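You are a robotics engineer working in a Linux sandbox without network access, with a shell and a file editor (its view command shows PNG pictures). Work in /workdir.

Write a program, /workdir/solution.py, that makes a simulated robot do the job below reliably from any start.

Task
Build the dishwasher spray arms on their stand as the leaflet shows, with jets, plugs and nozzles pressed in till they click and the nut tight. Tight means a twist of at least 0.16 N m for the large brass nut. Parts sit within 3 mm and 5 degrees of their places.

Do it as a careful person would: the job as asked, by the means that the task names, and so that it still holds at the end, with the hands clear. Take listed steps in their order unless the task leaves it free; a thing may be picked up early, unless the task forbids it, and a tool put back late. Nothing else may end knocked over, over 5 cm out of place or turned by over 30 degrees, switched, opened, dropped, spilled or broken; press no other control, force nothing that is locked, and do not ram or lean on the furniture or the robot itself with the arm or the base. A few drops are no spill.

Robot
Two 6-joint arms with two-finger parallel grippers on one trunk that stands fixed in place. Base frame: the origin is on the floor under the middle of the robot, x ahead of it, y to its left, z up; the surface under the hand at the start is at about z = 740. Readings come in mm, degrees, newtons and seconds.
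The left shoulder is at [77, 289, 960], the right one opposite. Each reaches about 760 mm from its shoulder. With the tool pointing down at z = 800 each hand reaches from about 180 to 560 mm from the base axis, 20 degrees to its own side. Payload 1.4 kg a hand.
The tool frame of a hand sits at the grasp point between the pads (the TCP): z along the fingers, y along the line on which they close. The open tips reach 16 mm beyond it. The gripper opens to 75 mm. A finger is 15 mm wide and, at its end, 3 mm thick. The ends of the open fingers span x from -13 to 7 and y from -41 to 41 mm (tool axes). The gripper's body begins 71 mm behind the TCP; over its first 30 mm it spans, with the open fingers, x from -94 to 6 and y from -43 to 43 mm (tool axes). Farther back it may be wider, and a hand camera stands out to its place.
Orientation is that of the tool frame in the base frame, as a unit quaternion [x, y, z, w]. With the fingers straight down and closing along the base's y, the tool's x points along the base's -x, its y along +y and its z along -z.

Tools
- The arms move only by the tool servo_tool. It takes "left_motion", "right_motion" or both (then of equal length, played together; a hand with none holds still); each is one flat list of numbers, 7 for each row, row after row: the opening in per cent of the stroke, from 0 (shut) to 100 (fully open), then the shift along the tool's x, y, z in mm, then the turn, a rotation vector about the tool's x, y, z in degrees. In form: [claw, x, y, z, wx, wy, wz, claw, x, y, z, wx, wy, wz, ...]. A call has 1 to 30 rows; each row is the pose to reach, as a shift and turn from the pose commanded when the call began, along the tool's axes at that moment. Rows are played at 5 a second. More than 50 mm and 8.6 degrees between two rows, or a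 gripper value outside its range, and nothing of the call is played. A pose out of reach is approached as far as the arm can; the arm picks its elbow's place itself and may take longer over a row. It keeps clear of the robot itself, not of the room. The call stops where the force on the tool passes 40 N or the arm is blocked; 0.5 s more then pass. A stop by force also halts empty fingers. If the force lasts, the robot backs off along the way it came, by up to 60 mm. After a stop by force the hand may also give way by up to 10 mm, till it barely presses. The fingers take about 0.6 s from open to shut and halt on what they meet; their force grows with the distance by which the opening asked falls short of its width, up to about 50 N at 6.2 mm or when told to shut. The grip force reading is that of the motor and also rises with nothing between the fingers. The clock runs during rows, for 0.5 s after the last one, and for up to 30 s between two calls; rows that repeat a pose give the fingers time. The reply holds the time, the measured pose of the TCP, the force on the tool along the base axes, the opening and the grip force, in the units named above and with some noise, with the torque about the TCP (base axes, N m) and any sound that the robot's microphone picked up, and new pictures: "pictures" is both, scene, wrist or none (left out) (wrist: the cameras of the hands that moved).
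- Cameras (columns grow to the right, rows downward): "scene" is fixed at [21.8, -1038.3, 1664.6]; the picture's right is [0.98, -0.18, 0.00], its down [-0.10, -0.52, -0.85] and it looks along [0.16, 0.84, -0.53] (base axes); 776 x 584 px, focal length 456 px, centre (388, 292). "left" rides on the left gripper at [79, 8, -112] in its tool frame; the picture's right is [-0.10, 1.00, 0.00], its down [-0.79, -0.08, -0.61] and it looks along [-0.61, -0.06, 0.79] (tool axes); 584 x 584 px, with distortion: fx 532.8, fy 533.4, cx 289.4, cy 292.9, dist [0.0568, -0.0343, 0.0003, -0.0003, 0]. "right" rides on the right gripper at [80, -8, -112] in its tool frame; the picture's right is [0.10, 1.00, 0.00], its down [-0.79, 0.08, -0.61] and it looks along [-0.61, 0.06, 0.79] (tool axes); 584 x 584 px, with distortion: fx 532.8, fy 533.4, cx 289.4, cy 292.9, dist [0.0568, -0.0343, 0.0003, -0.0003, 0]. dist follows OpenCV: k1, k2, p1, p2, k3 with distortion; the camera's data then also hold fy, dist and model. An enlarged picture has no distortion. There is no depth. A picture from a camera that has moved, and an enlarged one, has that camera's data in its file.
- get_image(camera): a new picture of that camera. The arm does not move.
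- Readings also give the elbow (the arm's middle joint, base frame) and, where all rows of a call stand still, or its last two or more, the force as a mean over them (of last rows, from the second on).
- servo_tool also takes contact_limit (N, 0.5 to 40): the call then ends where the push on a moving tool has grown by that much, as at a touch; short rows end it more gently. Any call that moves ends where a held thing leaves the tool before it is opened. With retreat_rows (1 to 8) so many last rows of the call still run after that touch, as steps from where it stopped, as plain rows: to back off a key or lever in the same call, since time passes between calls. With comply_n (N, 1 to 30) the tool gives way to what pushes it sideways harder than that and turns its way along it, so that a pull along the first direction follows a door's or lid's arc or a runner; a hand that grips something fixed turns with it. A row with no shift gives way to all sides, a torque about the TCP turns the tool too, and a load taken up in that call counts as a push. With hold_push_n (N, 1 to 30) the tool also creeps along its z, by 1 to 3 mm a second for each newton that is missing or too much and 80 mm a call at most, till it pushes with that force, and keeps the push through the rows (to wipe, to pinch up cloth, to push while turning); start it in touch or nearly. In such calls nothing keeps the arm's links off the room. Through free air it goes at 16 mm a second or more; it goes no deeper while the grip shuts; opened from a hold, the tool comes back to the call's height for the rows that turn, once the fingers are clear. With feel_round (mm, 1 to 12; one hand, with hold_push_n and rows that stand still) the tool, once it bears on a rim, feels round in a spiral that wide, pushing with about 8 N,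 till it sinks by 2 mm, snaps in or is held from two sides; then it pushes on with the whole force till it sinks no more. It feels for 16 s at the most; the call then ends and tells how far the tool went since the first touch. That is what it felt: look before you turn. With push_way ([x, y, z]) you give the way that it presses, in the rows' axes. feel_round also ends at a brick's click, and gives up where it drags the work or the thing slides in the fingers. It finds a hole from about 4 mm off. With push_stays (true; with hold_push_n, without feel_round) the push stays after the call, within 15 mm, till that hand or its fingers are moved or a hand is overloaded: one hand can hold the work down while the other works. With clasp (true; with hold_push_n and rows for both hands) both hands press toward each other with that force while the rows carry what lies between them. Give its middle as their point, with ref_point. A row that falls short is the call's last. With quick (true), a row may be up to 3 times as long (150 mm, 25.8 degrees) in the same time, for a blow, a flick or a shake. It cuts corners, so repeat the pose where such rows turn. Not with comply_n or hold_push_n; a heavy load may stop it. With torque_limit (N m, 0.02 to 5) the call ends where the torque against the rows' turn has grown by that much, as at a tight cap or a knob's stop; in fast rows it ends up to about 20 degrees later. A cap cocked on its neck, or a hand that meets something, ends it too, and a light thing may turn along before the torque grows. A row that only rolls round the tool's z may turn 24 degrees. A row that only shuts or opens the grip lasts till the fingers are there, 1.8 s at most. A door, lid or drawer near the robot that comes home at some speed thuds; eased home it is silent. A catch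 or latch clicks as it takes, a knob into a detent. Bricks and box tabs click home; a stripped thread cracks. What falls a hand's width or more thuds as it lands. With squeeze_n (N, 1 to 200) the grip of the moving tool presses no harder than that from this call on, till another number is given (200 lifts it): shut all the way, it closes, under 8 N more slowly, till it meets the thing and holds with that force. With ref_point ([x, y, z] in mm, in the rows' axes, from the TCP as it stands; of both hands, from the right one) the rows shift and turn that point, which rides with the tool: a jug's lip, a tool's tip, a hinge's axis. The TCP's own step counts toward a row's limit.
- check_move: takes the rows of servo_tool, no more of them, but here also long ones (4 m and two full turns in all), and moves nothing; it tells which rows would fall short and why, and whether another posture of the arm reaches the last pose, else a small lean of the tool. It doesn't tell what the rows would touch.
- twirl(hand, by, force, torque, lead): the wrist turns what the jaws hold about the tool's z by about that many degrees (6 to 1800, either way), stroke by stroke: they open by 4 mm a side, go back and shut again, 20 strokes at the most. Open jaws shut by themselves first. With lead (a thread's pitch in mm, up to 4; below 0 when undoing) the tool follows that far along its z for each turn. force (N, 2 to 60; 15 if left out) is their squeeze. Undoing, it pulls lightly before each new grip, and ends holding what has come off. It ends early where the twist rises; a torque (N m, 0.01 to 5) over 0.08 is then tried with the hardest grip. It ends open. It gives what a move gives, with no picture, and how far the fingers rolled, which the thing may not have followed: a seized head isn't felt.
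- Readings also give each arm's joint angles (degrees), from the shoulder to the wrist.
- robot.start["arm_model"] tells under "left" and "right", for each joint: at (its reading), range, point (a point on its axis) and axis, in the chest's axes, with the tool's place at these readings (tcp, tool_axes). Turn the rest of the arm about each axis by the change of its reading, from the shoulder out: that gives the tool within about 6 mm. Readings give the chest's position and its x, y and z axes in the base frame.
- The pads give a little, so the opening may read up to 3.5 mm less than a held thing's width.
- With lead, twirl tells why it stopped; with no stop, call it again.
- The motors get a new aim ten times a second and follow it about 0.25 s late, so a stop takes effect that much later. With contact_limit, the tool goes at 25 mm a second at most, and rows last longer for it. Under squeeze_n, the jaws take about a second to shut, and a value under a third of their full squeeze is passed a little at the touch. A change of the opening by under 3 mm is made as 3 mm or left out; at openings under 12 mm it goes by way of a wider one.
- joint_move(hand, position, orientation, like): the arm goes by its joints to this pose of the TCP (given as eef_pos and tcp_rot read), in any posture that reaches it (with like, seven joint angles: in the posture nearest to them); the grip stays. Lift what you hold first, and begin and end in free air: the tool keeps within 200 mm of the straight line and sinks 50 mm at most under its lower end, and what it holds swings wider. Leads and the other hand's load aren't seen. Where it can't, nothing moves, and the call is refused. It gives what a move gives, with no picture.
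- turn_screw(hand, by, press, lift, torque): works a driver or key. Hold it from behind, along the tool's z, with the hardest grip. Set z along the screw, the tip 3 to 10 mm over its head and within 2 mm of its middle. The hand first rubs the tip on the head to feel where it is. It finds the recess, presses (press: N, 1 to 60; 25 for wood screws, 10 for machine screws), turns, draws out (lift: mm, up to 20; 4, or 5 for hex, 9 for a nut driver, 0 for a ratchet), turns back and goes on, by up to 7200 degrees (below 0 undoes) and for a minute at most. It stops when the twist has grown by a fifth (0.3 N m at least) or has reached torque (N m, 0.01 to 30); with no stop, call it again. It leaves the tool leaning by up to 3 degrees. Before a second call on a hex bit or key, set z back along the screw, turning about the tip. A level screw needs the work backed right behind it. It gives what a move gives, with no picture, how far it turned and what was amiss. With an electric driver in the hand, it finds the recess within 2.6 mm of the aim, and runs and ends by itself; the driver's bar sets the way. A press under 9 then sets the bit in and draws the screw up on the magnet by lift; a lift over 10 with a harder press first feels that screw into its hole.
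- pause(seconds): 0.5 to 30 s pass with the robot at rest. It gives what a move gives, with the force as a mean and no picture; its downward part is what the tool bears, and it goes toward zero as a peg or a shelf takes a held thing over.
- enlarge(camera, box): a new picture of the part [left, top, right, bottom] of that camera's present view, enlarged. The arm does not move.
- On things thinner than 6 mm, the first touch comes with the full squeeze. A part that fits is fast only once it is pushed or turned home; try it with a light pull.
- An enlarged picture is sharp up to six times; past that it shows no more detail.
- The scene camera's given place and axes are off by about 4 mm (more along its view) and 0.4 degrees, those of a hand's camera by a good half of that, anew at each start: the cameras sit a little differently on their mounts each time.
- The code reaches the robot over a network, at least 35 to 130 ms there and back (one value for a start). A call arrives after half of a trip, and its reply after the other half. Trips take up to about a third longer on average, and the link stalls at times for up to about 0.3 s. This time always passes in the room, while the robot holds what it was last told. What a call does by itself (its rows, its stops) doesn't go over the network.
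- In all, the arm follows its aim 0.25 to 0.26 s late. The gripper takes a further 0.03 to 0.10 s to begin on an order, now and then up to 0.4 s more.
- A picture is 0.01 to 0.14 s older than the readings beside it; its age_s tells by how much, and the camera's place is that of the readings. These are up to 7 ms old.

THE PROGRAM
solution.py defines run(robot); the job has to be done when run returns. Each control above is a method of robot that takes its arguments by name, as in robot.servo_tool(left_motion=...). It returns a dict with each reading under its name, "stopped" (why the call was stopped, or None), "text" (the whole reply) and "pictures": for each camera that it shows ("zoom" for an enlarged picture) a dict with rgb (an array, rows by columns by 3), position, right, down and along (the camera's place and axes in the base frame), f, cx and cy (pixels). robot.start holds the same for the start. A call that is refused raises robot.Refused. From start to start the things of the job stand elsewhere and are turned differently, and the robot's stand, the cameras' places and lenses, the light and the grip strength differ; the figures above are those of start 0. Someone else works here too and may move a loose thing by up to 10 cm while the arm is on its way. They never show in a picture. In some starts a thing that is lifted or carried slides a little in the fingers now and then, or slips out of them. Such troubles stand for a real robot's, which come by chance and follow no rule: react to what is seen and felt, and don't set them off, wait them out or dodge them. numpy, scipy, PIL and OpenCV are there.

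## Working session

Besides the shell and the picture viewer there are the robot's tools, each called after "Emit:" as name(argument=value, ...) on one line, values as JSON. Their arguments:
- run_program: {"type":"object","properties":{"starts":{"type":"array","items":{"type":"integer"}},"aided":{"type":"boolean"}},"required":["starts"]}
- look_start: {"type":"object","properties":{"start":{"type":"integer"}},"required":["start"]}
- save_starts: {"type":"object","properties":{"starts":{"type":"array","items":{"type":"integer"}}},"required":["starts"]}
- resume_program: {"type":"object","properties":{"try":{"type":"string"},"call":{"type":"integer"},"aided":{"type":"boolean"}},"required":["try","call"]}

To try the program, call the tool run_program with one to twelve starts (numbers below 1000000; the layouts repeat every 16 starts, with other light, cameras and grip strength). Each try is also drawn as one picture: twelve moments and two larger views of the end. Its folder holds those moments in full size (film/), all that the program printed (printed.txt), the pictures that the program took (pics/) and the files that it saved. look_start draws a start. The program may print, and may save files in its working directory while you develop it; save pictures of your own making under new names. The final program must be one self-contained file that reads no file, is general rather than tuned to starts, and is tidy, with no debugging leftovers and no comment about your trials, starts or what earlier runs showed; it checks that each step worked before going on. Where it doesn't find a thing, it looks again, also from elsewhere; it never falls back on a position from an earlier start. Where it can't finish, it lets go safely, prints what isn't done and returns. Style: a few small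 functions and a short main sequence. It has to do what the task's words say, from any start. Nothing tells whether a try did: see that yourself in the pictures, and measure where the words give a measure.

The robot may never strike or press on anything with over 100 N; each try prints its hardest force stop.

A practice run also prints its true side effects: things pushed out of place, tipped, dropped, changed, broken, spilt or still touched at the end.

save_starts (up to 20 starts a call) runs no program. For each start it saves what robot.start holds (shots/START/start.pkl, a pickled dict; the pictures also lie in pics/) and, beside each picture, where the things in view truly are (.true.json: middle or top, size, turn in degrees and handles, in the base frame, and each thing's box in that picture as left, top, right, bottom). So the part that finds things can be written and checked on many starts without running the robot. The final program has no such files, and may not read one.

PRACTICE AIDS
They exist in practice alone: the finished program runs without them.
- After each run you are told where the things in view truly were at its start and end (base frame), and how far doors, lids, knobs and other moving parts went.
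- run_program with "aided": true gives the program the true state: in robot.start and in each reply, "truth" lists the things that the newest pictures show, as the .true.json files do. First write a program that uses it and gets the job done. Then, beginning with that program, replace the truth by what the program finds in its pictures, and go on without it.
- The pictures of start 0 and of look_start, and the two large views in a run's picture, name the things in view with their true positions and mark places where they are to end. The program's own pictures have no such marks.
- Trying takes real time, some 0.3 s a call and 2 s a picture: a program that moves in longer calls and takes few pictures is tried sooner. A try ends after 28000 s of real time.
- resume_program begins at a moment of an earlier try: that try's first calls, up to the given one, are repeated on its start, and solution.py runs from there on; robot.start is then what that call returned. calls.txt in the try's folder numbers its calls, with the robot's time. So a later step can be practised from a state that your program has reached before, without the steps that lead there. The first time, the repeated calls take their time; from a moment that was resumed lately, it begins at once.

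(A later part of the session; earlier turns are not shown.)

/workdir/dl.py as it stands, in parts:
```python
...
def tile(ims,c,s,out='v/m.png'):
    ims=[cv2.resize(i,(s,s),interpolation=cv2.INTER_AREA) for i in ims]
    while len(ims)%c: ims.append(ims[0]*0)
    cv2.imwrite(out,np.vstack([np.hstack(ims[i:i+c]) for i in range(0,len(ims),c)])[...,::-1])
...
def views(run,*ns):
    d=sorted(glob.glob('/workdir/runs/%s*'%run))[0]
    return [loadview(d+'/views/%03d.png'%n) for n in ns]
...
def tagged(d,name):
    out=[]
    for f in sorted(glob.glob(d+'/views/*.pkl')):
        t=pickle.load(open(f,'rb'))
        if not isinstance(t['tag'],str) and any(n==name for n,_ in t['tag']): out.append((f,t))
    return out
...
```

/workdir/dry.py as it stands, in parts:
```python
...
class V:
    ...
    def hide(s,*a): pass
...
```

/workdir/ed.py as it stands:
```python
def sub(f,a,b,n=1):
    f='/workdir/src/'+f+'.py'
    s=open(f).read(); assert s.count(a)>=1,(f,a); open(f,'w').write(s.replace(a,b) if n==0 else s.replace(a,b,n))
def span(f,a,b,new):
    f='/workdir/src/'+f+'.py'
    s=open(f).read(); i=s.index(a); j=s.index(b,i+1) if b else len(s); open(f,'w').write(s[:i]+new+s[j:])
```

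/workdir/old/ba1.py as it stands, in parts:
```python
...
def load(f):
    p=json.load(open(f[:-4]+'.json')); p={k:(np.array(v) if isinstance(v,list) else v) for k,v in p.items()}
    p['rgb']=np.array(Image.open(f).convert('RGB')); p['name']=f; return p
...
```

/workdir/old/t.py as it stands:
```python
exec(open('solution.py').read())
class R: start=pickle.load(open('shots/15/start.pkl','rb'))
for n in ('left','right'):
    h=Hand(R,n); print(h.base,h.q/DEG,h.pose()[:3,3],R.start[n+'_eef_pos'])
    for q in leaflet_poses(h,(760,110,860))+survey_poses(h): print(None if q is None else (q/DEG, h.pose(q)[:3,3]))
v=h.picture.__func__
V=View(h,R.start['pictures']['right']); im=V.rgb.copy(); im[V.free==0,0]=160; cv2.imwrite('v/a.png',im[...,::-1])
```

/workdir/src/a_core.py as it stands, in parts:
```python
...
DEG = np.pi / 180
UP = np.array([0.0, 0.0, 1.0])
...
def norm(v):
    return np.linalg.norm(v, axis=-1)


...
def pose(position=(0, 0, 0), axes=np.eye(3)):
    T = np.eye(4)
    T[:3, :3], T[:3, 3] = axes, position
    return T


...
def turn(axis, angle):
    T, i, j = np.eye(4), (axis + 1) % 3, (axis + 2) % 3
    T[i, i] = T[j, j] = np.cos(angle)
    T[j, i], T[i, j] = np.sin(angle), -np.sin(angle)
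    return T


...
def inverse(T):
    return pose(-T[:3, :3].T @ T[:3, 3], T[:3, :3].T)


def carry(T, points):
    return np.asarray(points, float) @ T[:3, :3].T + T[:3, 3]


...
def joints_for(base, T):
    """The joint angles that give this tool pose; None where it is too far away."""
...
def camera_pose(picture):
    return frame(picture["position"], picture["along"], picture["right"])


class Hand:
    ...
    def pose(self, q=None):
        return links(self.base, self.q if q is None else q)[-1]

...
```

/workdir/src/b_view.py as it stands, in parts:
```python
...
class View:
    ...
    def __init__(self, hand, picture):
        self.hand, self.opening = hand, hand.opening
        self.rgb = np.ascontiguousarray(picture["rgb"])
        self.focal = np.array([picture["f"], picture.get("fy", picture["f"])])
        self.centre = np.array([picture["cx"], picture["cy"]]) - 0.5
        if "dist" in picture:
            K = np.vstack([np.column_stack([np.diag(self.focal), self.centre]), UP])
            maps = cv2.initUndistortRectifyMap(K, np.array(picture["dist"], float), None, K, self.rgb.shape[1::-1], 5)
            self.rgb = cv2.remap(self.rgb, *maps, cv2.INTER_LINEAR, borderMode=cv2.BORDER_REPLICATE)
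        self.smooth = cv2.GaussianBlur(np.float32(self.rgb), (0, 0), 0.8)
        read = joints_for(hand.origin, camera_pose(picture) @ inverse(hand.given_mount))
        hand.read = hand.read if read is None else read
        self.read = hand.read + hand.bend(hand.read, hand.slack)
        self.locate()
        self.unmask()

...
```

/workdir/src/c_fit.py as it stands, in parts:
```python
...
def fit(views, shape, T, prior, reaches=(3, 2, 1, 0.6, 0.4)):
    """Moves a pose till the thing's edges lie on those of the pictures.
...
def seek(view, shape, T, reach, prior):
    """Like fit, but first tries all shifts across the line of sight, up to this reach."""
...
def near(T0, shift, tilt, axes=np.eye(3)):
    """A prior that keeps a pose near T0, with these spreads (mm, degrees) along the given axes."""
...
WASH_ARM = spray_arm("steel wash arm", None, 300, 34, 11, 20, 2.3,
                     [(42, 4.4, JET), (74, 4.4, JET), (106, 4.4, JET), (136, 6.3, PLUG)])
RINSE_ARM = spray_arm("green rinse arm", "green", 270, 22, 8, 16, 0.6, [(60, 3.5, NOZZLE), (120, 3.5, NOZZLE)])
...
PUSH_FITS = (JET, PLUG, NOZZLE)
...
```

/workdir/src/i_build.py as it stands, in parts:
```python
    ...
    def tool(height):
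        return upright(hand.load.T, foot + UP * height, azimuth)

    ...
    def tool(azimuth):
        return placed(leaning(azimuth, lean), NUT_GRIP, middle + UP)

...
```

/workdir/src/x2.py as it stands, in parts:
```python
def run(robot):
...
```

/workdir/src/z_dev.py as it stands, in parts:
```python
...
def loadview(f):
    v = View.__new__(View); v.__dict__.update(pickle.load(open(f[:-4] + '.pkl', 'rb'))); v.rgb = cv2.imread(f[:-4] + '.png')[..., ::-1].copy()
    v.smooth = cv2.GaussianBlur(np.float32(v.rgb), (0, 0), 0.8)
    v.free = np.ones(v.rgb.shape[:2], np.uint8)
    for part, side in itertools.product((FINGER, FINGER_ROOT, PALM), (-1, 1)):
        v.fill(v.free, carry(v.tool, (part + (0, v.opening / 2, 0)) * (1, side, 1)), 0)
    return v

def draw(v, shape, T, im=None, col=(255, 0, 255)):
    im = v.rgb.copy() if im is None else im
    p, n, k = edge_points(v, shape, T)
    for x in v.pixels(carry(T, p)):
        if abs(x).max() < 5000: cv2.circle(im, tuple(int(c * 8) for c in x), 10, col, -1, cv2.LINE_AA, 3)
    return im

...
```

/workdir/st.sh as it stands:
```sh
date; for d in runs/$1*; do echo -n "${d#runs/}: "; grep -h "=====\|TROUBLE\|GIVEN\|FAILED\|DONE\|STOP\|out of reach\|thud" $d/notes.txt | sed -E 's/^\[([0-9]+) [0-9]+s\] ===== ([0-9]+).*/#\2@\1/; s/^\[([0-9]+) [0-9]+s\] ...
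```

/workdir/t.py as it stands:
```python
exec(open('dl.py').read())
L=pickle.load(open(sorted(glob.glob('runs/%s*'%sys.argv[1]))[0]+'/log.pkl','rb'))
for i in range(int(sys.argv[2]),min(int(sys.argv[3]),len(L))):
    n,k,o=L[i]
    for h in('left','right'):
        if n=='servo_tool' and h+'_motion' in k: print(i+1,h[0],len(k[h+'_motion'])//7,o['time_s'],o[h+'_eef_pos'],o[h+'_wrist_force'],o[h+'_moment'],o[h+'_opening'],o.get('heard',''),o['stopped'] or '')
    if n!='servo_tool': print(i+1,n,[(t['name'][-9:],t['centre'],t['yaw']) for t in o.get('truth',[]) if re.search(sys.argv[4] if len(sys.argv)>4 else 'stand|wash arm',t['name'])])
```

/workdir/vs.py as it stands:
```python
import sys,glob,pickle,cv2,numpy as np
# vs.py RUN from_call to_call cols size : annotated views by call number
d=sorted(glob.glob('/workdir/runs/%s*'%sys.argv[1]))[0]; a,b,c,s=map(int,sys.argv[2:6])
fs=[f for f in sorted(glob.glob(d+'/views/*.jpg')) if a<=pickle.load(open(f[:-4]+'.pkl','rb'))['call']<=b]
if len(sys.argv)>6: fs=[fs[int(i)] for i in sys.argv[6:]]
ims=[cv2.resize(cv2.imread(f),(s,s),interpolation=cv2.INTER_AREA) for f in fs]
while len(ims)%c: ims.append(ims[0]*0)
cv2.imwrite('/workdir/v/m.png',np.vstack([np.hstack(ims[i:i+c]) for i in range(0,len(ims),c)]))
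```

```bash
cd /workdir; python - <<'EOF'
from ed import *
sub('b_view','''        read = joints_for(hand.origin, camera_pose(picture) @ inverse(hand.given_mount))
''','''        axes = (camera_pose(picture) @ inverse(hand.given_mount))[:3, :3]      # finer than the joints' readings
        read = joints_for(hand.origin, pose(hand.reply[hand.name + "_eef_pos"], axes))
''')
EOF
bash st.sh 038; grep -n "" runs/038_start51/notes.txt | sed -n '/===== 4/,$p' | cut -c1-190 | head -120
```

```text
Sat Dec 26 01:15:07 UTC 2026
038_start48: #0@0 #1@30 #2@77 #3@97 #4@115 @124 !blue jet is not where it was #10@248 #11@282 #12@324 #13@343 #14@362 @487 TROUBLE a yellow nozzle does not click in @543 !green rinse arm is not where it was @663 TROUBLE a yellow nozzle does not click in @666 !green rinse arm was not seen on the stand @668 !green rinse arm was not seen on the stand @668 FAILED     find_stand(bench)     note('TROUBLE', trouble); count_trouble()  #D     if _state['troubles'] > TROUBLES: raise Keyboard 
038_start49: #0@0 #1@30 #2@76 #3@99 #4@116 #10@150 #11@174 @185 !red plug is not where it was #12@245 #13@265 #14@285 @329 !green rinse arm is not where it was @414 STOP r arm was blocked; the commanded pose is n @438 STOP r arm was blocked; the commanded pose is n @441 TROUBLE a yellow nozzle does not click in @485 STOP r arm was blocked; the commanded pose is n @528 STOP r arm was blocked; the commanded pose is n @570 STOP r arm was blocked; the commanded pose is n @571 STOP r arm was blocked; the commanded pose is n @574 TROUBLE a yellow nozzle does not click in @618 STOP r arm was blocked; the commanded pose is n @661 STOP r arm was blocked; the commanded pose is n @696 FAILED )]) 
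038_start50: #0@0 #1@30 #2@78 #3@100 #4@126 #10@177 #11@269 @303 !steel wash arm does not turn as it should #12@354 #13@376 #14@400 #15@458 @549 TROUBLE a yellow nozzle does not click in @558 !stand was not found @663 TROUBLE a yellow nozzle does not click in @696 FAILED  line 1775, in press_in 
038_start51: #0@0 #1@30 #2@78 #3@102 #4@123 @249 TROUBLE a blue jet does not click in @334 TROUBLE a blue jet does not click in @439 TROUBLE a blue jet does not click in @516 TROUBLE a blue jet does not click in @610 TROUBLE a blue jet does not click in @610 GIVEN UP jet 1 #10@616 #11@643 @731 TROUBLE a red plug does not click in @731 FAILED Traceback (most recent call last):     note('TROUBLE', trouble); count_trouble()  #D     if _state['troubles'] > TROUBLES: raise Keyboard 
038_start52: #0@0 #1@30 #2@76 #3@97 #4@115 #10@152 #11@187 @206 TROUBLE no place was found for the red plug @305 TROUBLE no red plug was found @400 TROUBLE no red plug was found @500 TROUBLE no red plug was found @538 FAILED llow 
038_start53: #0@0 #1@30 #2@80 #3@100 @100 TROUBLE no way was found to take the steel wash @103 TROUBLE no way was found to take the steel wash @105 TROUBLE no way was found to take the steel wash @107 TROUBLE no way was found to take the steel wash @109 TROUBLE no way was found to take the steel wash @109 FAILED Traceback (most recent call last): 
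038_start54: #0@0 #1@30 #2@85 #3@108 #4@126 #10@162 #11@196 #12@236 #13@255 #14@275 @413 TROUBLE a yellow nozzle does not click in @536 TROUBLE a yellow nozzle does not click in @551 !green rinse arm is not where it was @589 STOP r arm was blocked; the commanded pose is n @590 STOP r arm was blocked; the commanded pose is n @632 STOP r arm was blocked; the commanded pose is n @633 STOP r arm was blocked; the commanded pose is n @675 STOP r arm was blocked; the commanded pose is n @676 STOP r arm was blocked; the commanded pose is n @679 TROUBLE a yellow nozzle does not click in @722 STOP r arm was blocked; the commanded pose is n @723 STOP r arm was blocked; the commanded pose is n @725 FAILED llow 
038_start55: #0@0 #1@30 #2@72 #3@94 #4@113 @125 !right arm cannot reach that far @130 !right arm cannot reach that far @136 !right arm cannot reach that far @141 !right arm cannot reach that far @146 !right arm cannot reach that far @146 GIVEN UP jet 1 #10@154 #11@209 #12@255 #13@281 #14@301 @436 TROUBLE a yellow nozzle does not click in @436 FAILED Traceback (most recent call last):     note('TROUBLE', trouble); count_trouble()  #D     if _state['troubles'] > TROUBLES: raise Keyboard 
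67:[123 391s] ===== 4 jet 1 cpu 76
68:[123 391s] holes [7.   0.36 7.   0.33 7.   0.31]
69:[123 391s] direct blue jet [489.93 378.01 755.85] 1.1 left
70:[126 396s] refit blue jet [491.86 379.31 756.34] [1.92 1.3  0.49] [-0.47 -0.8   0.02] 0.77
71:[135 403s] gripped left 0.83 14.2 [-0.26 -0.28 -0.8 ]
72:[137 406s] load blue jet [-0.66  0.41 15.11] [1.45 0.41 0.12] [0.37 0.28 0.51] 0.69 1 14.2
73:[137 406s] setting left 0.36 -45.75
74:[139 412s] load blue jet [-0.83  0.37 15.35] [-0.17 -0.04  0.25] [0.09 0.43 0.06] 0.8 1 14.2
75:[139 412s] measure [ 1.08  0.62 16.92] [ 0.01 -0.47] [-0.32 -0.53 -4.39] [ 0.  -0.  57.3] 0.76
76:[139 412s] landing 6.93 16.92
77:[144 418s] load blue jet [-0.78  0.43 15.22] [ 0.05  0.06 -0.13] [-0.41 -0.27 -0.43] 0.78 1 14.2
78:[144 419s] measure [ 0.32 -0.8   2.32] [3.58 0.3 ] [ 0.12 -1.01 -3.7 ] [ 0.1  -0.02 57.3 ] 0.77
79:[144 419s] landing 0.8 2.32
80:[148 423s] load blue jet [-0.83  0.41 15.32] [-0.04 -0.02  0.1 ] [ 0.05  0.15 -0.01] 0.79 1 14.2
81:[148 424s] measure [-0.13 -0.3   3.68] [4.08 0.18] [-0.43 -1.38 -4.63] [ 0.14  0.   57.3 ] 0.79
82:[148 424s] landing 0.75 3.67
83:[152 428s] load blue jet [-0.86  0.4  15.38] [-0.03 -0.01  0.06] [0.04 0.05 0.03] 0.78 1 14.2
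84:[152 428s] measure [0.15 0.11 3.51] [4.59 0.63] [ 0.24 -1.38 -4.71] [ 0.18  0.01 57.3 ] 0.78
85:[152 428s] landing 1.16 3.51
86:[155 432s] load blue jet [-0.88  0.39 15.41] [-0.02 -0.    0.03] [-0.01  0.03  0.02] 0.79 1 14.2
87:[155 432s] measure [-0.68 -0.74  3.47] [ 3.53 -0.4 ] [-0.21 -1.37 -4.99] [ 0.24  0.03 57.3 ] 0.78
88:[155 432s] landing 0.05 3.47
89:[157 436s] push 7 [ -2.94  -1.65 -15.36] [1.0, 1.1, 7.2] 14.2
90:[158 438s] push 13 [ -2.29  -0.65 -20.62] [-1.5, -1.0, 13.5] 14.2
91:[159 440s] push 17 [ -1.66   0.19 -24.41] [-2.0, 0.2, 17.2] 14.2
92:[160 442s] push 21 [ -1.43   0.61 -26.21] [-1.6, 1.2, 23.2] 14.2
93:[164 449s] load blue jet [-0.76  0.37 15.14] [ 0.12 -0.03 -0.27] [ 0.08 -0.56  0.07] 0.72 1 14.2
94:[164 449s] measure [ 0.42 -0.55 -3.86] [2.45 0.64] [-1.12 -0.75 -0.07] [ 0.13 -0.11 57.3 ] 0.74
95:[164 449s] landing 2.17 -3.86
96:[169 455s] load blue jet [-0.77  0.37 15.16] [-0.    0.01  0.02] [-0.11  0.07 -0.1 ] 0.74 1 14.2
97:[169 455s] measure [ 0.38 -0.57 -2.69] [3.28 1.44] [0.44 0.12 2.39] [ 0.28 -0.2  57.29] 0.68
98:[169 455s] landing 1.73 -2.69
99:[174 461s] load blue jet [-0.8   0.37 15.2 ] [-0.03  0.    0.04] [-0.05  0.01 -0.07] 0.75 1 14.2
100:[174 462s] measure [ 0.39 -0.54 -2.55] [3.25 1.73] [0.32 0.68 2.71] [ 0.39 -0.27 57.29] 0.7
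101:[174 462s] landing 1.64 -2.55
102:[179 467s] load blue jet [-0.76  0.39 15.13] [ 0.04  0.02 -0.07] [-0.11 -0.07 -0.1 ] 0.75 1 14.2
103:[179 467s] measure [ 0.46 -0.54 -2.38] [3.09 2.26] [0.83 1.74 3.01] [ 0.5  -0.35 57.29] 0.7
104:[179 467s] landing 1.55 -2.38
105:[184 473s] load blue jet [-0.75  0.42 15.12] [ 0.01  0.03 -0.01] [-0.07 -0.   -0.12] 0.76 1 14.2
106:[184 473s] measure [ 0.48 -0.52 -2.29] [2.94 2.4 ] [0.89 2.21 3.31] [ 0.61 -0.43 57.29] 0.7
107:[184 473s] landing 1.48 -2.28
108:[189 479s] load blue jet [-0.75  0.41 15.12] [ 0.   -0.01 -0.  ] [-0.01 -0.   -0.03] 0.75 1 14.2
109:[189 479s] measure [ 0.48 -0.52 -2.2 ] [2.93 2.61] [0.84 2.57 2.79] [ 0.7  -0.52 57.29] 0.7
110:[189 479s] landing 1.46 -2.2
111:[194 485s] load blue jet [-0.74  0.41 15.11] [ 0.01  0.   -0.01] [-0.03 -0.06 -0.01] 0.75 1 14.2
112:[194 485s] measure [ 0.51 -0.53 -2.16] [2.97 2.8 ] [1.2  2.89 3.03] [ 0.8  -0.6  57.29] 0.71
113:[194 485s] landing 1.44 -2.16
114:[200 493s] push 7 [ -0.69   3.32 -17.63] [0.2, -1.9, 6.0] 14.2
115:[201 494s] push 13 [  0.04   4.4  -22.46] [0.1, 0.3, 13.5] 14.2
116:[202 496s] push 17 [ -0.31   4.75 -24.67] [-2.5, -1.2, 20.3] 14.2
117:[203 498s] push 21 [ -0.92   4.64 -26.39] [-0.7, 0.2, 23.1] 14.2
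118:[207 505s] load blue jet [-0.7   0.4  15.03] [ 0.04 -0.01 -0.08] [ 0.01 -0.12 -0.01] 0.74 1 14.2
119:[207 506s] measure [ 0.51 -0.69 -2.38] [1.03 3.25] [0.96 3.48 3.14] [ 0.13 -0.11 57.3 ] 0.68
120:[207 506s] landing 1.7 -2.38
121:[212 511s] load blue jet [-0.75  0.39 15.11] [-0.05 -0.    0.08] [0.08 0.07 0.  ] 0.75 1 14.2
122:[212 512s] measure [ 0.44 -0.65 -2.33] [1.35 3.41] [0.8  3.04 4.  ] [ 0.21 -0.2  57.3 ] 0.67
123:[212 512s] landing 1.64 -2.33
124:[217 517s] load blue jet [-0.76  0.39 15.14] [-0.01 -0.    0.03] [ 0.03  0.04 -0.01] 0.75 1 14.2
125:[217 517s] measure [ 0.43 -0.63 -2.29] [1.48 3.54] [1.23 3.34 4.16] [ 0.29 -0.28 57.29] 0.68
126:[217 517s] landing 1.61 -2.28
127:[222 522s] load blue jet [-0.75  0.39 15.11] [ 0.01 -0.01 -0.03] [ 0.05 -0.04 -0.  ] 0.74 1 14.2
128:[222 523s] measure [ 0.45 -0.6  -2.36] [1.1  3.64] [1.44 3.09 4.65] [ 0.38 -0.37 57.29] 0.68
129:[222 523s] landing 1.59 -2.35
130:[227 528s] load blue jet [-0.71  0.39 15.09] [ 0.04  0.01 -0.02] [ 0.    0.03 -0.03] 0.74 1 14.2
131:[227 528s] measure [ 0.46 -0.56 -2.35] [1.18 3.85] [1.35 3.17 4.86] [ 0.47 -0.46 57.29] 0.68
132:[227 528s] landing 1.54 -2.35
133:[232 534s] load blue jet [-0.7   0.39 15.06] [ 0.01 -0.01 -0.03] [-0.03  0.03 -0.  ] 0.75 1 14.2
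134:[232 534s] measure [ 0.47 -0.53 -2.32] [0.84 4.12] [0.95 3.12 4.2 ] [ 0.53 -0.53 57.29] 0.69
135:[232 534s] landing 1.51 -2.32
136:[237 539s] load blue jet [-0.74  0.4  15.11] [-0.04  0.01  0.05] [ 0.   -0.01 -0.04] 0.75 1 14.2
137:[237 540s] measure [ 0.48 -0.5  -2.37] [0.91 4.33] [0.89 3.16 4.43] [ 0.62 -0.61 57.29] 0.68
138:[237 540s] landing 1.48 -2.36
139:[243 549s] push 7 [ -0.34   4.2  -17.59] [1.1, -1.3, 6.0] 14.2
140:[244 551s] push 13 [ -0.09   5.01 -22.39] [0.2, 0.2, 12.6] 14.2
141:[245 553s] push 17 [ -0.36   5.28 -24.66] [0.6, -0.6, 18.1] 14.2
142:[246 555s] push 21 [ -0.52   5.6  -26.49] [-1.7, 0.0, 23.6] 14.2
143:[249 561s] TROUBLE a blue jet does not click in
144:[252 568s] find stand 0.65
145:[252 569s] angle steel wash arm 137.81 [ 0.96 -0.07 -2.82] 0.77
146:[252 569s] colours [] []
147:[252 569s] holes [7.   0.4  7.   0.36 7.   0.29]
148:[252 569s] setting left 0.37 -45.96
149:[254 576s] load blue jet [-0.84  0.37 15.39] [-0.1  -0.03  0.28] [ 0.08  0.52 -0.15] 0.75 1 14.2
150:[254 577s] measure [ 1.04 -2.97 17.13] [-0.47  0.27] [-1.96 -0.4  -4.39] [ 0.03  0.06 57.3 ] 0.65
151:[254 577s] landing 7.04 17.12
152:[257 581s] load blue jet [-0.81  0.37 15.39] [0.04 0.   0.  ] [0.13 0.34 0.04] 0.75 1 14.2
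153:[257 581s] measure [-0.51 -0.74  4.11] [4.33 0.21] [-1.95 -0.29 -4.32] [ 0.11  0.07 57.3 ] 0.63
154:[257 581s] landing 0.88 4.11
155:[259 584s] load blue jet [-1.11  0.22 16.08] [-0.31 -0.15  0.69] [0.64 1.11 0.52] 0.74 1 14.2
156:[259 584s] measure [-0.36 -0.63  2.65] [3.34 0.85] [-2.5  -0.09 -4.49] [ 0.2   0.08 57.3 ] 0.64
157:[259 584s] landing 0.6 2.65
158:[263 589s] load blue jet [-1.1   0.2  16.09] [ 0.02 -0.02  0.01] [0.2  0.11 0.05] 0.73 1 14.2
159:[263 589s] measure [0.53 0.17 2.05] [4.3  0.95] [-2.31  0.15 -4.37] [ 0.25  0.08 57.3 ] 0.65
160:[263 589s] landing 0.95 2.05
161:[265 592s] load blue jet [-0.95  0.28 15.71] [ 0.14  0.08 -0.38] [-0.27 -0.78 -0.31] 0.74 1 14.2
162:[265 592s] measure [-0.19  0.34  2.48] [4.33 0.18] [-2.38 -0.35 -4.35] [ 0.31  0.06 57.29] 0.61
163:[265 593s] landing 0.56 2.48
164:[267 596s] push 7 [ -4.62  -0.42 -13.61] [-1.7, 0.7, 8.3] 14.2
165:[268 598s] push 13 [ -4.78  -1.05 -15.71] [-0.2, 0.4, 14.6] 14.2
166:[269 600s] push 17 [ -5.1   -1.09 -17.59] [-3.1, 2.4, 19.8] 14.2
167:[270 602s] push 21 [ -5.39  -1.16 -19.35] [-2.5, 1.5, 24.2] 14.2
168:[274 608s] load blue jet [-0.8   0.35 15.36] [ 0.15  0.07 -0.35] [-0.27 -0.66 -0.36] 0.79 1 14.2
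169:[274 608s] measure [-2.06  2.71 13.57] [ 5.51 -0.18] [-2.62 -1.37 -4.12] [ 0.06  0.06 57.3 ] 0.69
170:[274 608s] landing 4.26 13.58
171:[278 613s] load blue jet [-0.8   0.38 15.4 ] [0.01 0.03 0.04] [-0.1   0.23 -0.21] 0.77 1 14.2
172:[278 614s] measure [-1.1 -0.1  5.7] [4.64 0.28] [-2.77 -1.3  -4.36] [ 0.16  0.08 57.3 ] 0.62
173:[278 614s] landing 0.68 5.7
174:[283 619s] load blue jet [-0.87  0.32 15.57] [-0.08 -0.06  0.17] [0.3  0.21 0.15] 0.76 1 14.2
175:[283 619s] measure [ 0.01 -0.29  3.04] [3.56 0.29] [-3.1  -1.39 -5.01] [ 0.25  0.09 57.3 ] 0.62
176:[283 619s] landing 0.8 3.04
177:[286 622s] load blue jet [-0.97  0.27 15.82] [-0.09 -0.05  0.25] [0.33 0.58 0.25] 0.74 1 14.2
178:[286 623s] measure [ 0.08 -0.26  2.12] [2.76 0.48] [-3.61 -1.24 -4.81] [ 0.36  0.08 57.29] 0.59
179:[286 623s] landing 0.54 2.12
180:[288 627s] push 7 [ -3.64  -1.9  -16.34] [0.2, -0.4, 7.0] 14.2
181:[289 629s] push 13 [ -4.01  -2.83 -20.98] [-0.6, -1.1, 13.3] 14.2
182:[290 631s] push 17 [ -4.31  -3.67 -24.72] [-2.9, 1.4, 18.5] 14.2
183:[291 632s] push 21 [ -4.55  -3.82 -26.53] [-1.4, -0.5, 23.7] 14.2
184:[295 639s] load blue jet [-1.04  0.25 15.78] [-0.08 -0.02 -0.04] [ 0.09 -0.8  -0.02] 0.74 1 14.2
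185:[295 640s] measure [-1.03  0.48 -3.98] [ 3.04 -0.9 ] [-4.63 -1.39  1.7 ] [ 0.15 -0.17 57.3 ] 0.46
186:[295 640s] landing 2.92 -3.98
```

```bash
cd /workdir; python vs.py 038_start51 155 165 3 584; python t.py 038_start51 154 165 "wash arm|stand|jet" | cut -c1-330
```

```text
155 enlarge [('arm stand', [590.0, 118.0, 812.0], -79.0), (' wash arm', [591.0, 118.0, 801.0], -40.0), (' wash jet', [501.0, 514.0, 756.0], 135.0), (' wash jet', [416.0, 486.0, 748.0], 75.0), (' wash jet', [567.0, 562.0, 748.0], -7.0), (' wash jet', [513.0, 342.0, 756.0], 111.0), (' wash jet', [510.0, 186.0, 821.0], 109.0), (' w
156 l 5 271.6 [506.4, 197.9, 824.3] [-2.6, -1.2, 4.5] [0.05, 0.04, 0.01] 14.2  
157 l 5 273.2 [506.7, 199.0, 819.2] [1.0, 1.1, 7.2] [-0.12, 0.1, -0.02] 14.2  
158 l 5 274.8 [507.1, 199.6, 813.9] [-1.5, -1.0, 13.5] [-0.18, 0.1, 0.02] 14.2  
159 l 5 276.4 [507.9, 200.4, 810.3] [-2.0, 0.2, 17.2] [-0.19, 0.02, 0.03] 14.2  
160 l 5 278.0 [507.8, 200.7, 808.4] [-1.6, 1.2, 23.2] [-0.2, -0.01, -0.02] 14.2  
161 enlarge [('arm stand', [590.0, 118.0, 812.0], -79.0), (' wash arm', [590.0, 118.0, 802.0], -40.0), (' wash jet', [501.0, 514.0, 756.0], 135.0), (' wash jet', [416.0, 486.0, 748.0], 75.0), (' wash jet', [567.0, 562.0, 748.0], -7.0), (' wash jet', [513.0, 342.0, 756.0], 111.0), (' wash jet', [509.0, 186.0, 802.0], 109.0), (' w
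162 l 5 279.9 [508.6, 198.5, 815.7] [-2.6, 2.4, 5.5] [0.14, 0.01, -0.05] 14.2  
163 l 7 281.9 [508.9, 200.2, 832.4] [6.3, -0.1, -4.9] [-0.02, -0.08, -0.03] 14.2  
164 enlarge [('arm stand', [590.0, 118.0, 812.0], -79.0), (' wash arm', [590.0, 118.0, 802.0], -41.0), (' wash jet', [501.0, 514.0, 756.0], 135.0), (' wash jet', [416.0, 486.0, 748.0], 75.0), (' wash jet', [567.0, 562.0, 748.0], -7.0), (' wash jet', [513.0, 342.0, 756.0], 111.0), (' wash jet', [510.0, 188.0, 817.0], 109.0), (' w
165 l 1 283.4 [509.4, 200.1, 832.7] [7.4, -0.1, -4.0] [0.03, 0.19, 0.14] 14.2  
```

View /workdir/v/m.png

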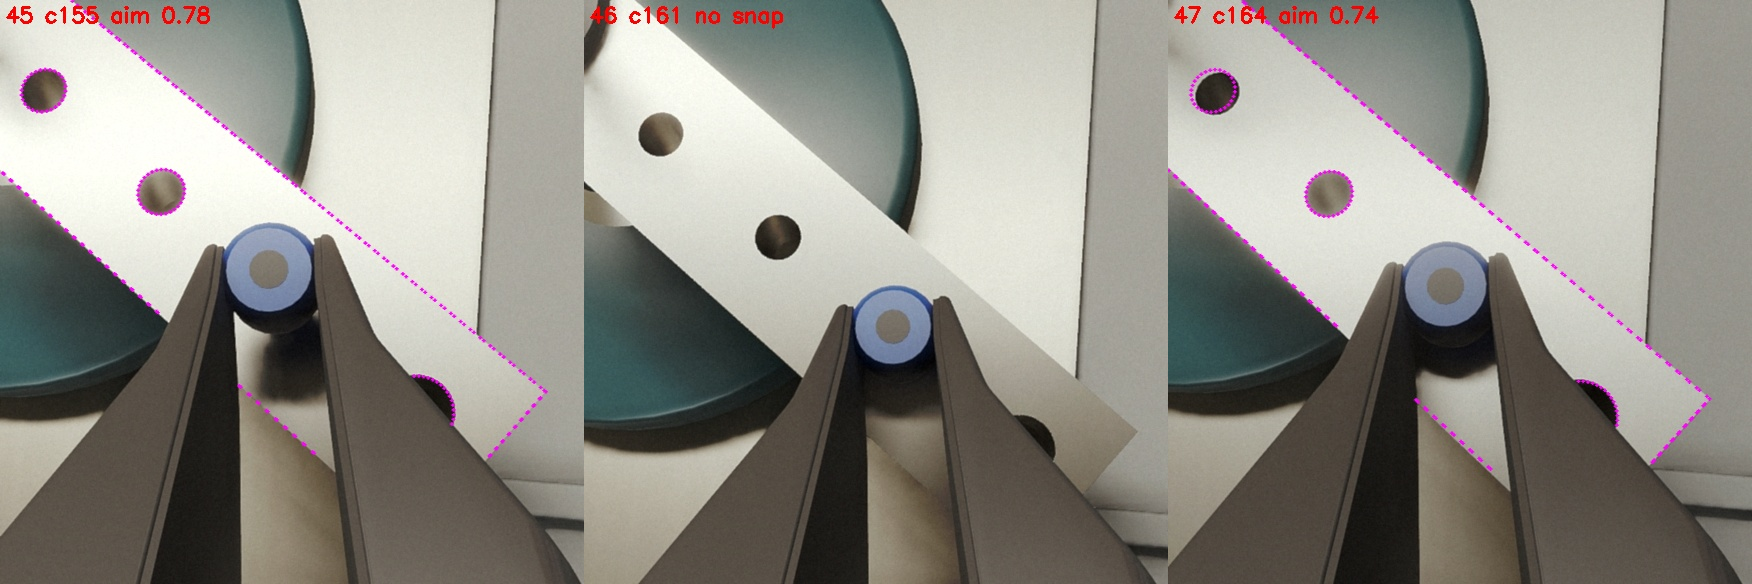

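```bash
cd /workdir; cat > q2.py <<'EOF'
exec(open('dl.py').read())
def nosnap(run,most=6):
    d=glob.glob('runs/%s*'%run)[0]; fs=sorted(glob.glob(d+'/views/*.pkl')); out=[]
    for a,b in zip(fs,fs[1:]):
        ta,tb=pickle.load(open(a,'rb')),pickle.load(open(b,'rb'))
        if tb['tag']==[] and not isinstance(ta['tag'],str) and len(ta['tag'])==2:
            (pn,P),(an,A)=ta['tag']; v=loadview(b[:-4]+'.png')
            part={s.name:s for s in PUSH_FITS}[pn]; arm={s.name:s for s in (WASH_ARM,RINSE_ARM)}[an]
            held=inverse(ta['tool'])@P
            free=v.free.copy(); v.free[:]=1
            T,s=fit([v],part,v.tool@held,near(v.tool@held,(2,.8,2),(1,4,1),v.tool[:3,:3]),(2.5,1.5,1,.6,.4,.3))
            v.free=free; v.hide(part,T,0.6)
            hole=min(arm.holes,key=lambda h:norm(carry(A,h[0])-P[:3,3]))[0]
            best=None
            for tilt in (3,6,9,12):
              for depth in (3,8):
                R=A@turn(1,np.sign(hole[0])*tilt*DEG)
                S=pose(carry(T,UP*(part.bottom+depth))-carry(R,hole))@R
                x=seek(v,arm,S,4,near(S,(3,3,4),(4,4,3),S[:3,:3]))
                if best is None or x[1]>best[1]: best=x
            S,sc=best; rel=inverse(S)@T
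            print(run,tb['call'],pn[:4],hole[0],'tip',carry(rel,UP*part.bottom)-hole,'rel tilt',rel[:2,2]/DEG,'slip',(inverse(v.tool)@T-held)[:3,3],'bar',(inverse(A)@S)[:2,2]/DEG,round(s,2),round(sc,2))
            im=draw(v,part,T); draw(v,arm,S,im); cv2.putText(im,'%s c%d'%(run[-2:],tb['call']),(5,22),0,.8,(255,0,0),2); out.append(im)
            if len(out)>=most: break
    return out
ims=[]
for r,m in [x.split(':') for x in sys.argv[1:]]: ims+=nosnap(r,int(m))
tile(ims,5,390)
EOF
timeout 500 python q2.py 038_start51:18 038_start48:3 038_start49:3 038_start50:3 038_start54:3
```

```text
038_start51 161 blue 106 tip [ 0.75 -0.6  -5.23] rel tilt [-3.62  2.49] slip [ 0.38  0.06 -0.89] bar [ 4.51 -2.02] 0.71 0.87
038_start51 204 blue 106 tip [ 0.73 -0.68 -5.54] rel tilt [-4.33  5.47] slip [ 0.23  0.01 -0.56] bar [ 5.38 -1.86] 0.71 0.9
038_start51 247 blue 106 tip [ 0.84 -0.59 -5.62] rel tilt [-6.71  5.49] slip [ 0.28  0.04 -0.62] bar [ 5.19 -0.4 ] 0.7 0.93
038_start51 271 blue 106 tip [1.88 1.96 0.38] rel tilt [-1.77  1.7 ] slip [-0.05 -0.01  0.19] bar [ 4.83 -2.29] 0.74 0.74
038_start51 292 blue 106 tip [ 0.42 -0.35 -6.84] rel tilt [-2.1  1.4] slip [-0.    0.02 -0.  ] bar [ 4.93 -2.44] 0.72 0.72
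038_start51 332 blue 106 tip [1.76 1.33 0.18] rel tilt [-1.59  1.47] slip [-0.28 -0.1   0.73] bar [ 5.1  -1.88] 0.75 0.68
038_start51 351 blue 74 tip [ 0.79 -0.52 -5.83] rel tilt [-1.63  1.41] slip [ 0.26  0.03 -0.7 ] bar [ 3.68 -0.77] 0.71 0.74
038_start51 394 blue 74 tip [ 0.93 -0.66 -5.78] rel tilt [-4.82  5.33] slip [ 0.27  0.05 -0.57] bar [ 6.25 -1.24] 0.71 0.78
038_start51 437 blue 74 tip [ 0.99 -0.6  -5.73] rel tilt [-5.28  5.35] slip [ 0.33  0.06 -0.74] bar [ 6.   -0.97] 0.7 0.76
038_start51 460 blue 106 tip [ 0.46 -0.45 -7.  ] rel tilt [-1.74  2.02] slip [-0.14 -0.08  0.38] bar [ 4.91 -2.36] 0.75 0.72
038_start51 502 blue 106 tip [2.7  2.24 0.66] rel tilt [-3.06  1.44] slip [-0.03 -0.04  0.19] bar [ 5.15 -1.72] 0.74 0.66
038_start51 514 blue 106 tip [ 0.36 -0.32 -6.87] rel tilt [-1.18  1.35] slip [ 0.02 -0.02  0.05] bar [ 4.61 -2.08] 0.74 0.7
038_start51 531 blue 106 tip [ 0.24 -0.1  -7.09] rel tilt [-0.95 -1.8 ] slip [-0.07 -0.06  0.24] bar [4.64 0.44] 0.75 0.71
038_start51 569 blue 106 tip [ 0.27  0.17 -7.02] rel tilt [-0.9  -4.82] slip [-0.03 -0.03  0.12] bar [4.47 1.17] 0.76 0.75
038_start51 608 blue 106 tip [ 0.3  -0.38 -7.21] rel tilt [-1.1   0.25] slip [-0.1  -0.07  0.34] bar [ 4.51 -0.36] 0.75 0.75
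038_start51 685 red  -136 tip [-0.48  0.86 -6.01] rel tilt [ 0.86 -1.1 ] slip [ 0.02 -0.03 -0.11] bar [-4.8  -1.86] 0.72 0.92
038_start51 706 red  -136 tip [-0.52  0.63 -5.84] rel tilt [ 1.6  -0.29] slip [ 0.01 -0.04 -0.06] bar [-4.82 -1.95] 0.72 0.92
038_start51 729 red  -136 tip [-0.52  0.89 -5.77] rel tilt [ 1.82 -0.21] slip [ 0.05 -0.04 -0.11] bar [-4.58 -1.92] 0.73 0.92
038_start48 177 blue -106 tip [-1.88  4.    0.67] rel tilt [ 1.44 -0.16] slip [ 0.02 -0.02  0.  ] bar [-3.7   0.27] 0.82 0.67
038_start48 216 blue -106 tip [-1.27  2.78  0.89] rel tilt [-0.57  1.9 ] slip [ 0.04 -0.02 -0.06] bar [-4.35  1.01] 0.83 0.79
038_start48 412 yell -120 tip [-2.56  4.83  3.42] rel tilt [6.51 0.44] slip [-0.   -0.05 -0.05] bar [-11.25  -3.15] 0.87 0.82
038_start49 372 yell 120 tip [2.18 3.03 3.27] rel tilt [-3.39  1.15] slip [-0.    0.01 -0.02] bar [ 8.75 -0.5 ] 0.8 0.83
038_start49 415 yell 120 tip [ 2.68 -7.29  4.6 ] rel tilt [-2.95  9.12] slip [-0.04  0.    0.13] bar [ 9.67 -1.81] 0.82 0.9
038_start49 439 yell 120 tip [ 0.33 -0.07 -1.75] rel tilt [-2.59 -1.55] slip [ 0.02 -0.   -0.04] bar [ 9.29 -5.24] 0.85 0.83
038_start50 211 red  136 tip [ 4.3  -1.   -4.78] rel tilt [-4.64 -3.33] slip [ 0.04  0.03 -0.1 ] bar [4.68 3.87] 0.76 0.75
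038_start50 248 red  136 tip [ 4.29 -0.67 -4.54] rel tilt [-5.59 -3.43] slip [-0.02  0.01 -0.07] bar [4.79 3.35] 0.75 0.76
038_start50 509 yell 60 tip [ 2.23 -0.45 -4.16] rel tilt [-23.26  -7.84] slip [-0.19  0.04  0.33] bar [11.58 -1.06] 0.79 0.05
038_start54 331 yell -120 tip [-4.58  7.61  3.73] rel tilt [5.63 8.23] slip [ 0.27 -0.1  -0.59] bar [-10.11  -1.78] 0.81 0.85
038_start54 374 yell -120 tip [-3.99 -0.07 -6.89] rel tilt [ 6.46 -8.71] slip [ 0.07 -0.06 -0.21] bar [-9.67  8.46] 0.82 0.86
038_start54 411 yell -120 tip [-3.16  7.79  3.61] rel tilt [6.   1.23] slip [ 0.09 -0.02 -0.09] bar [-10.47  -2.62] 0.79 0.86
```

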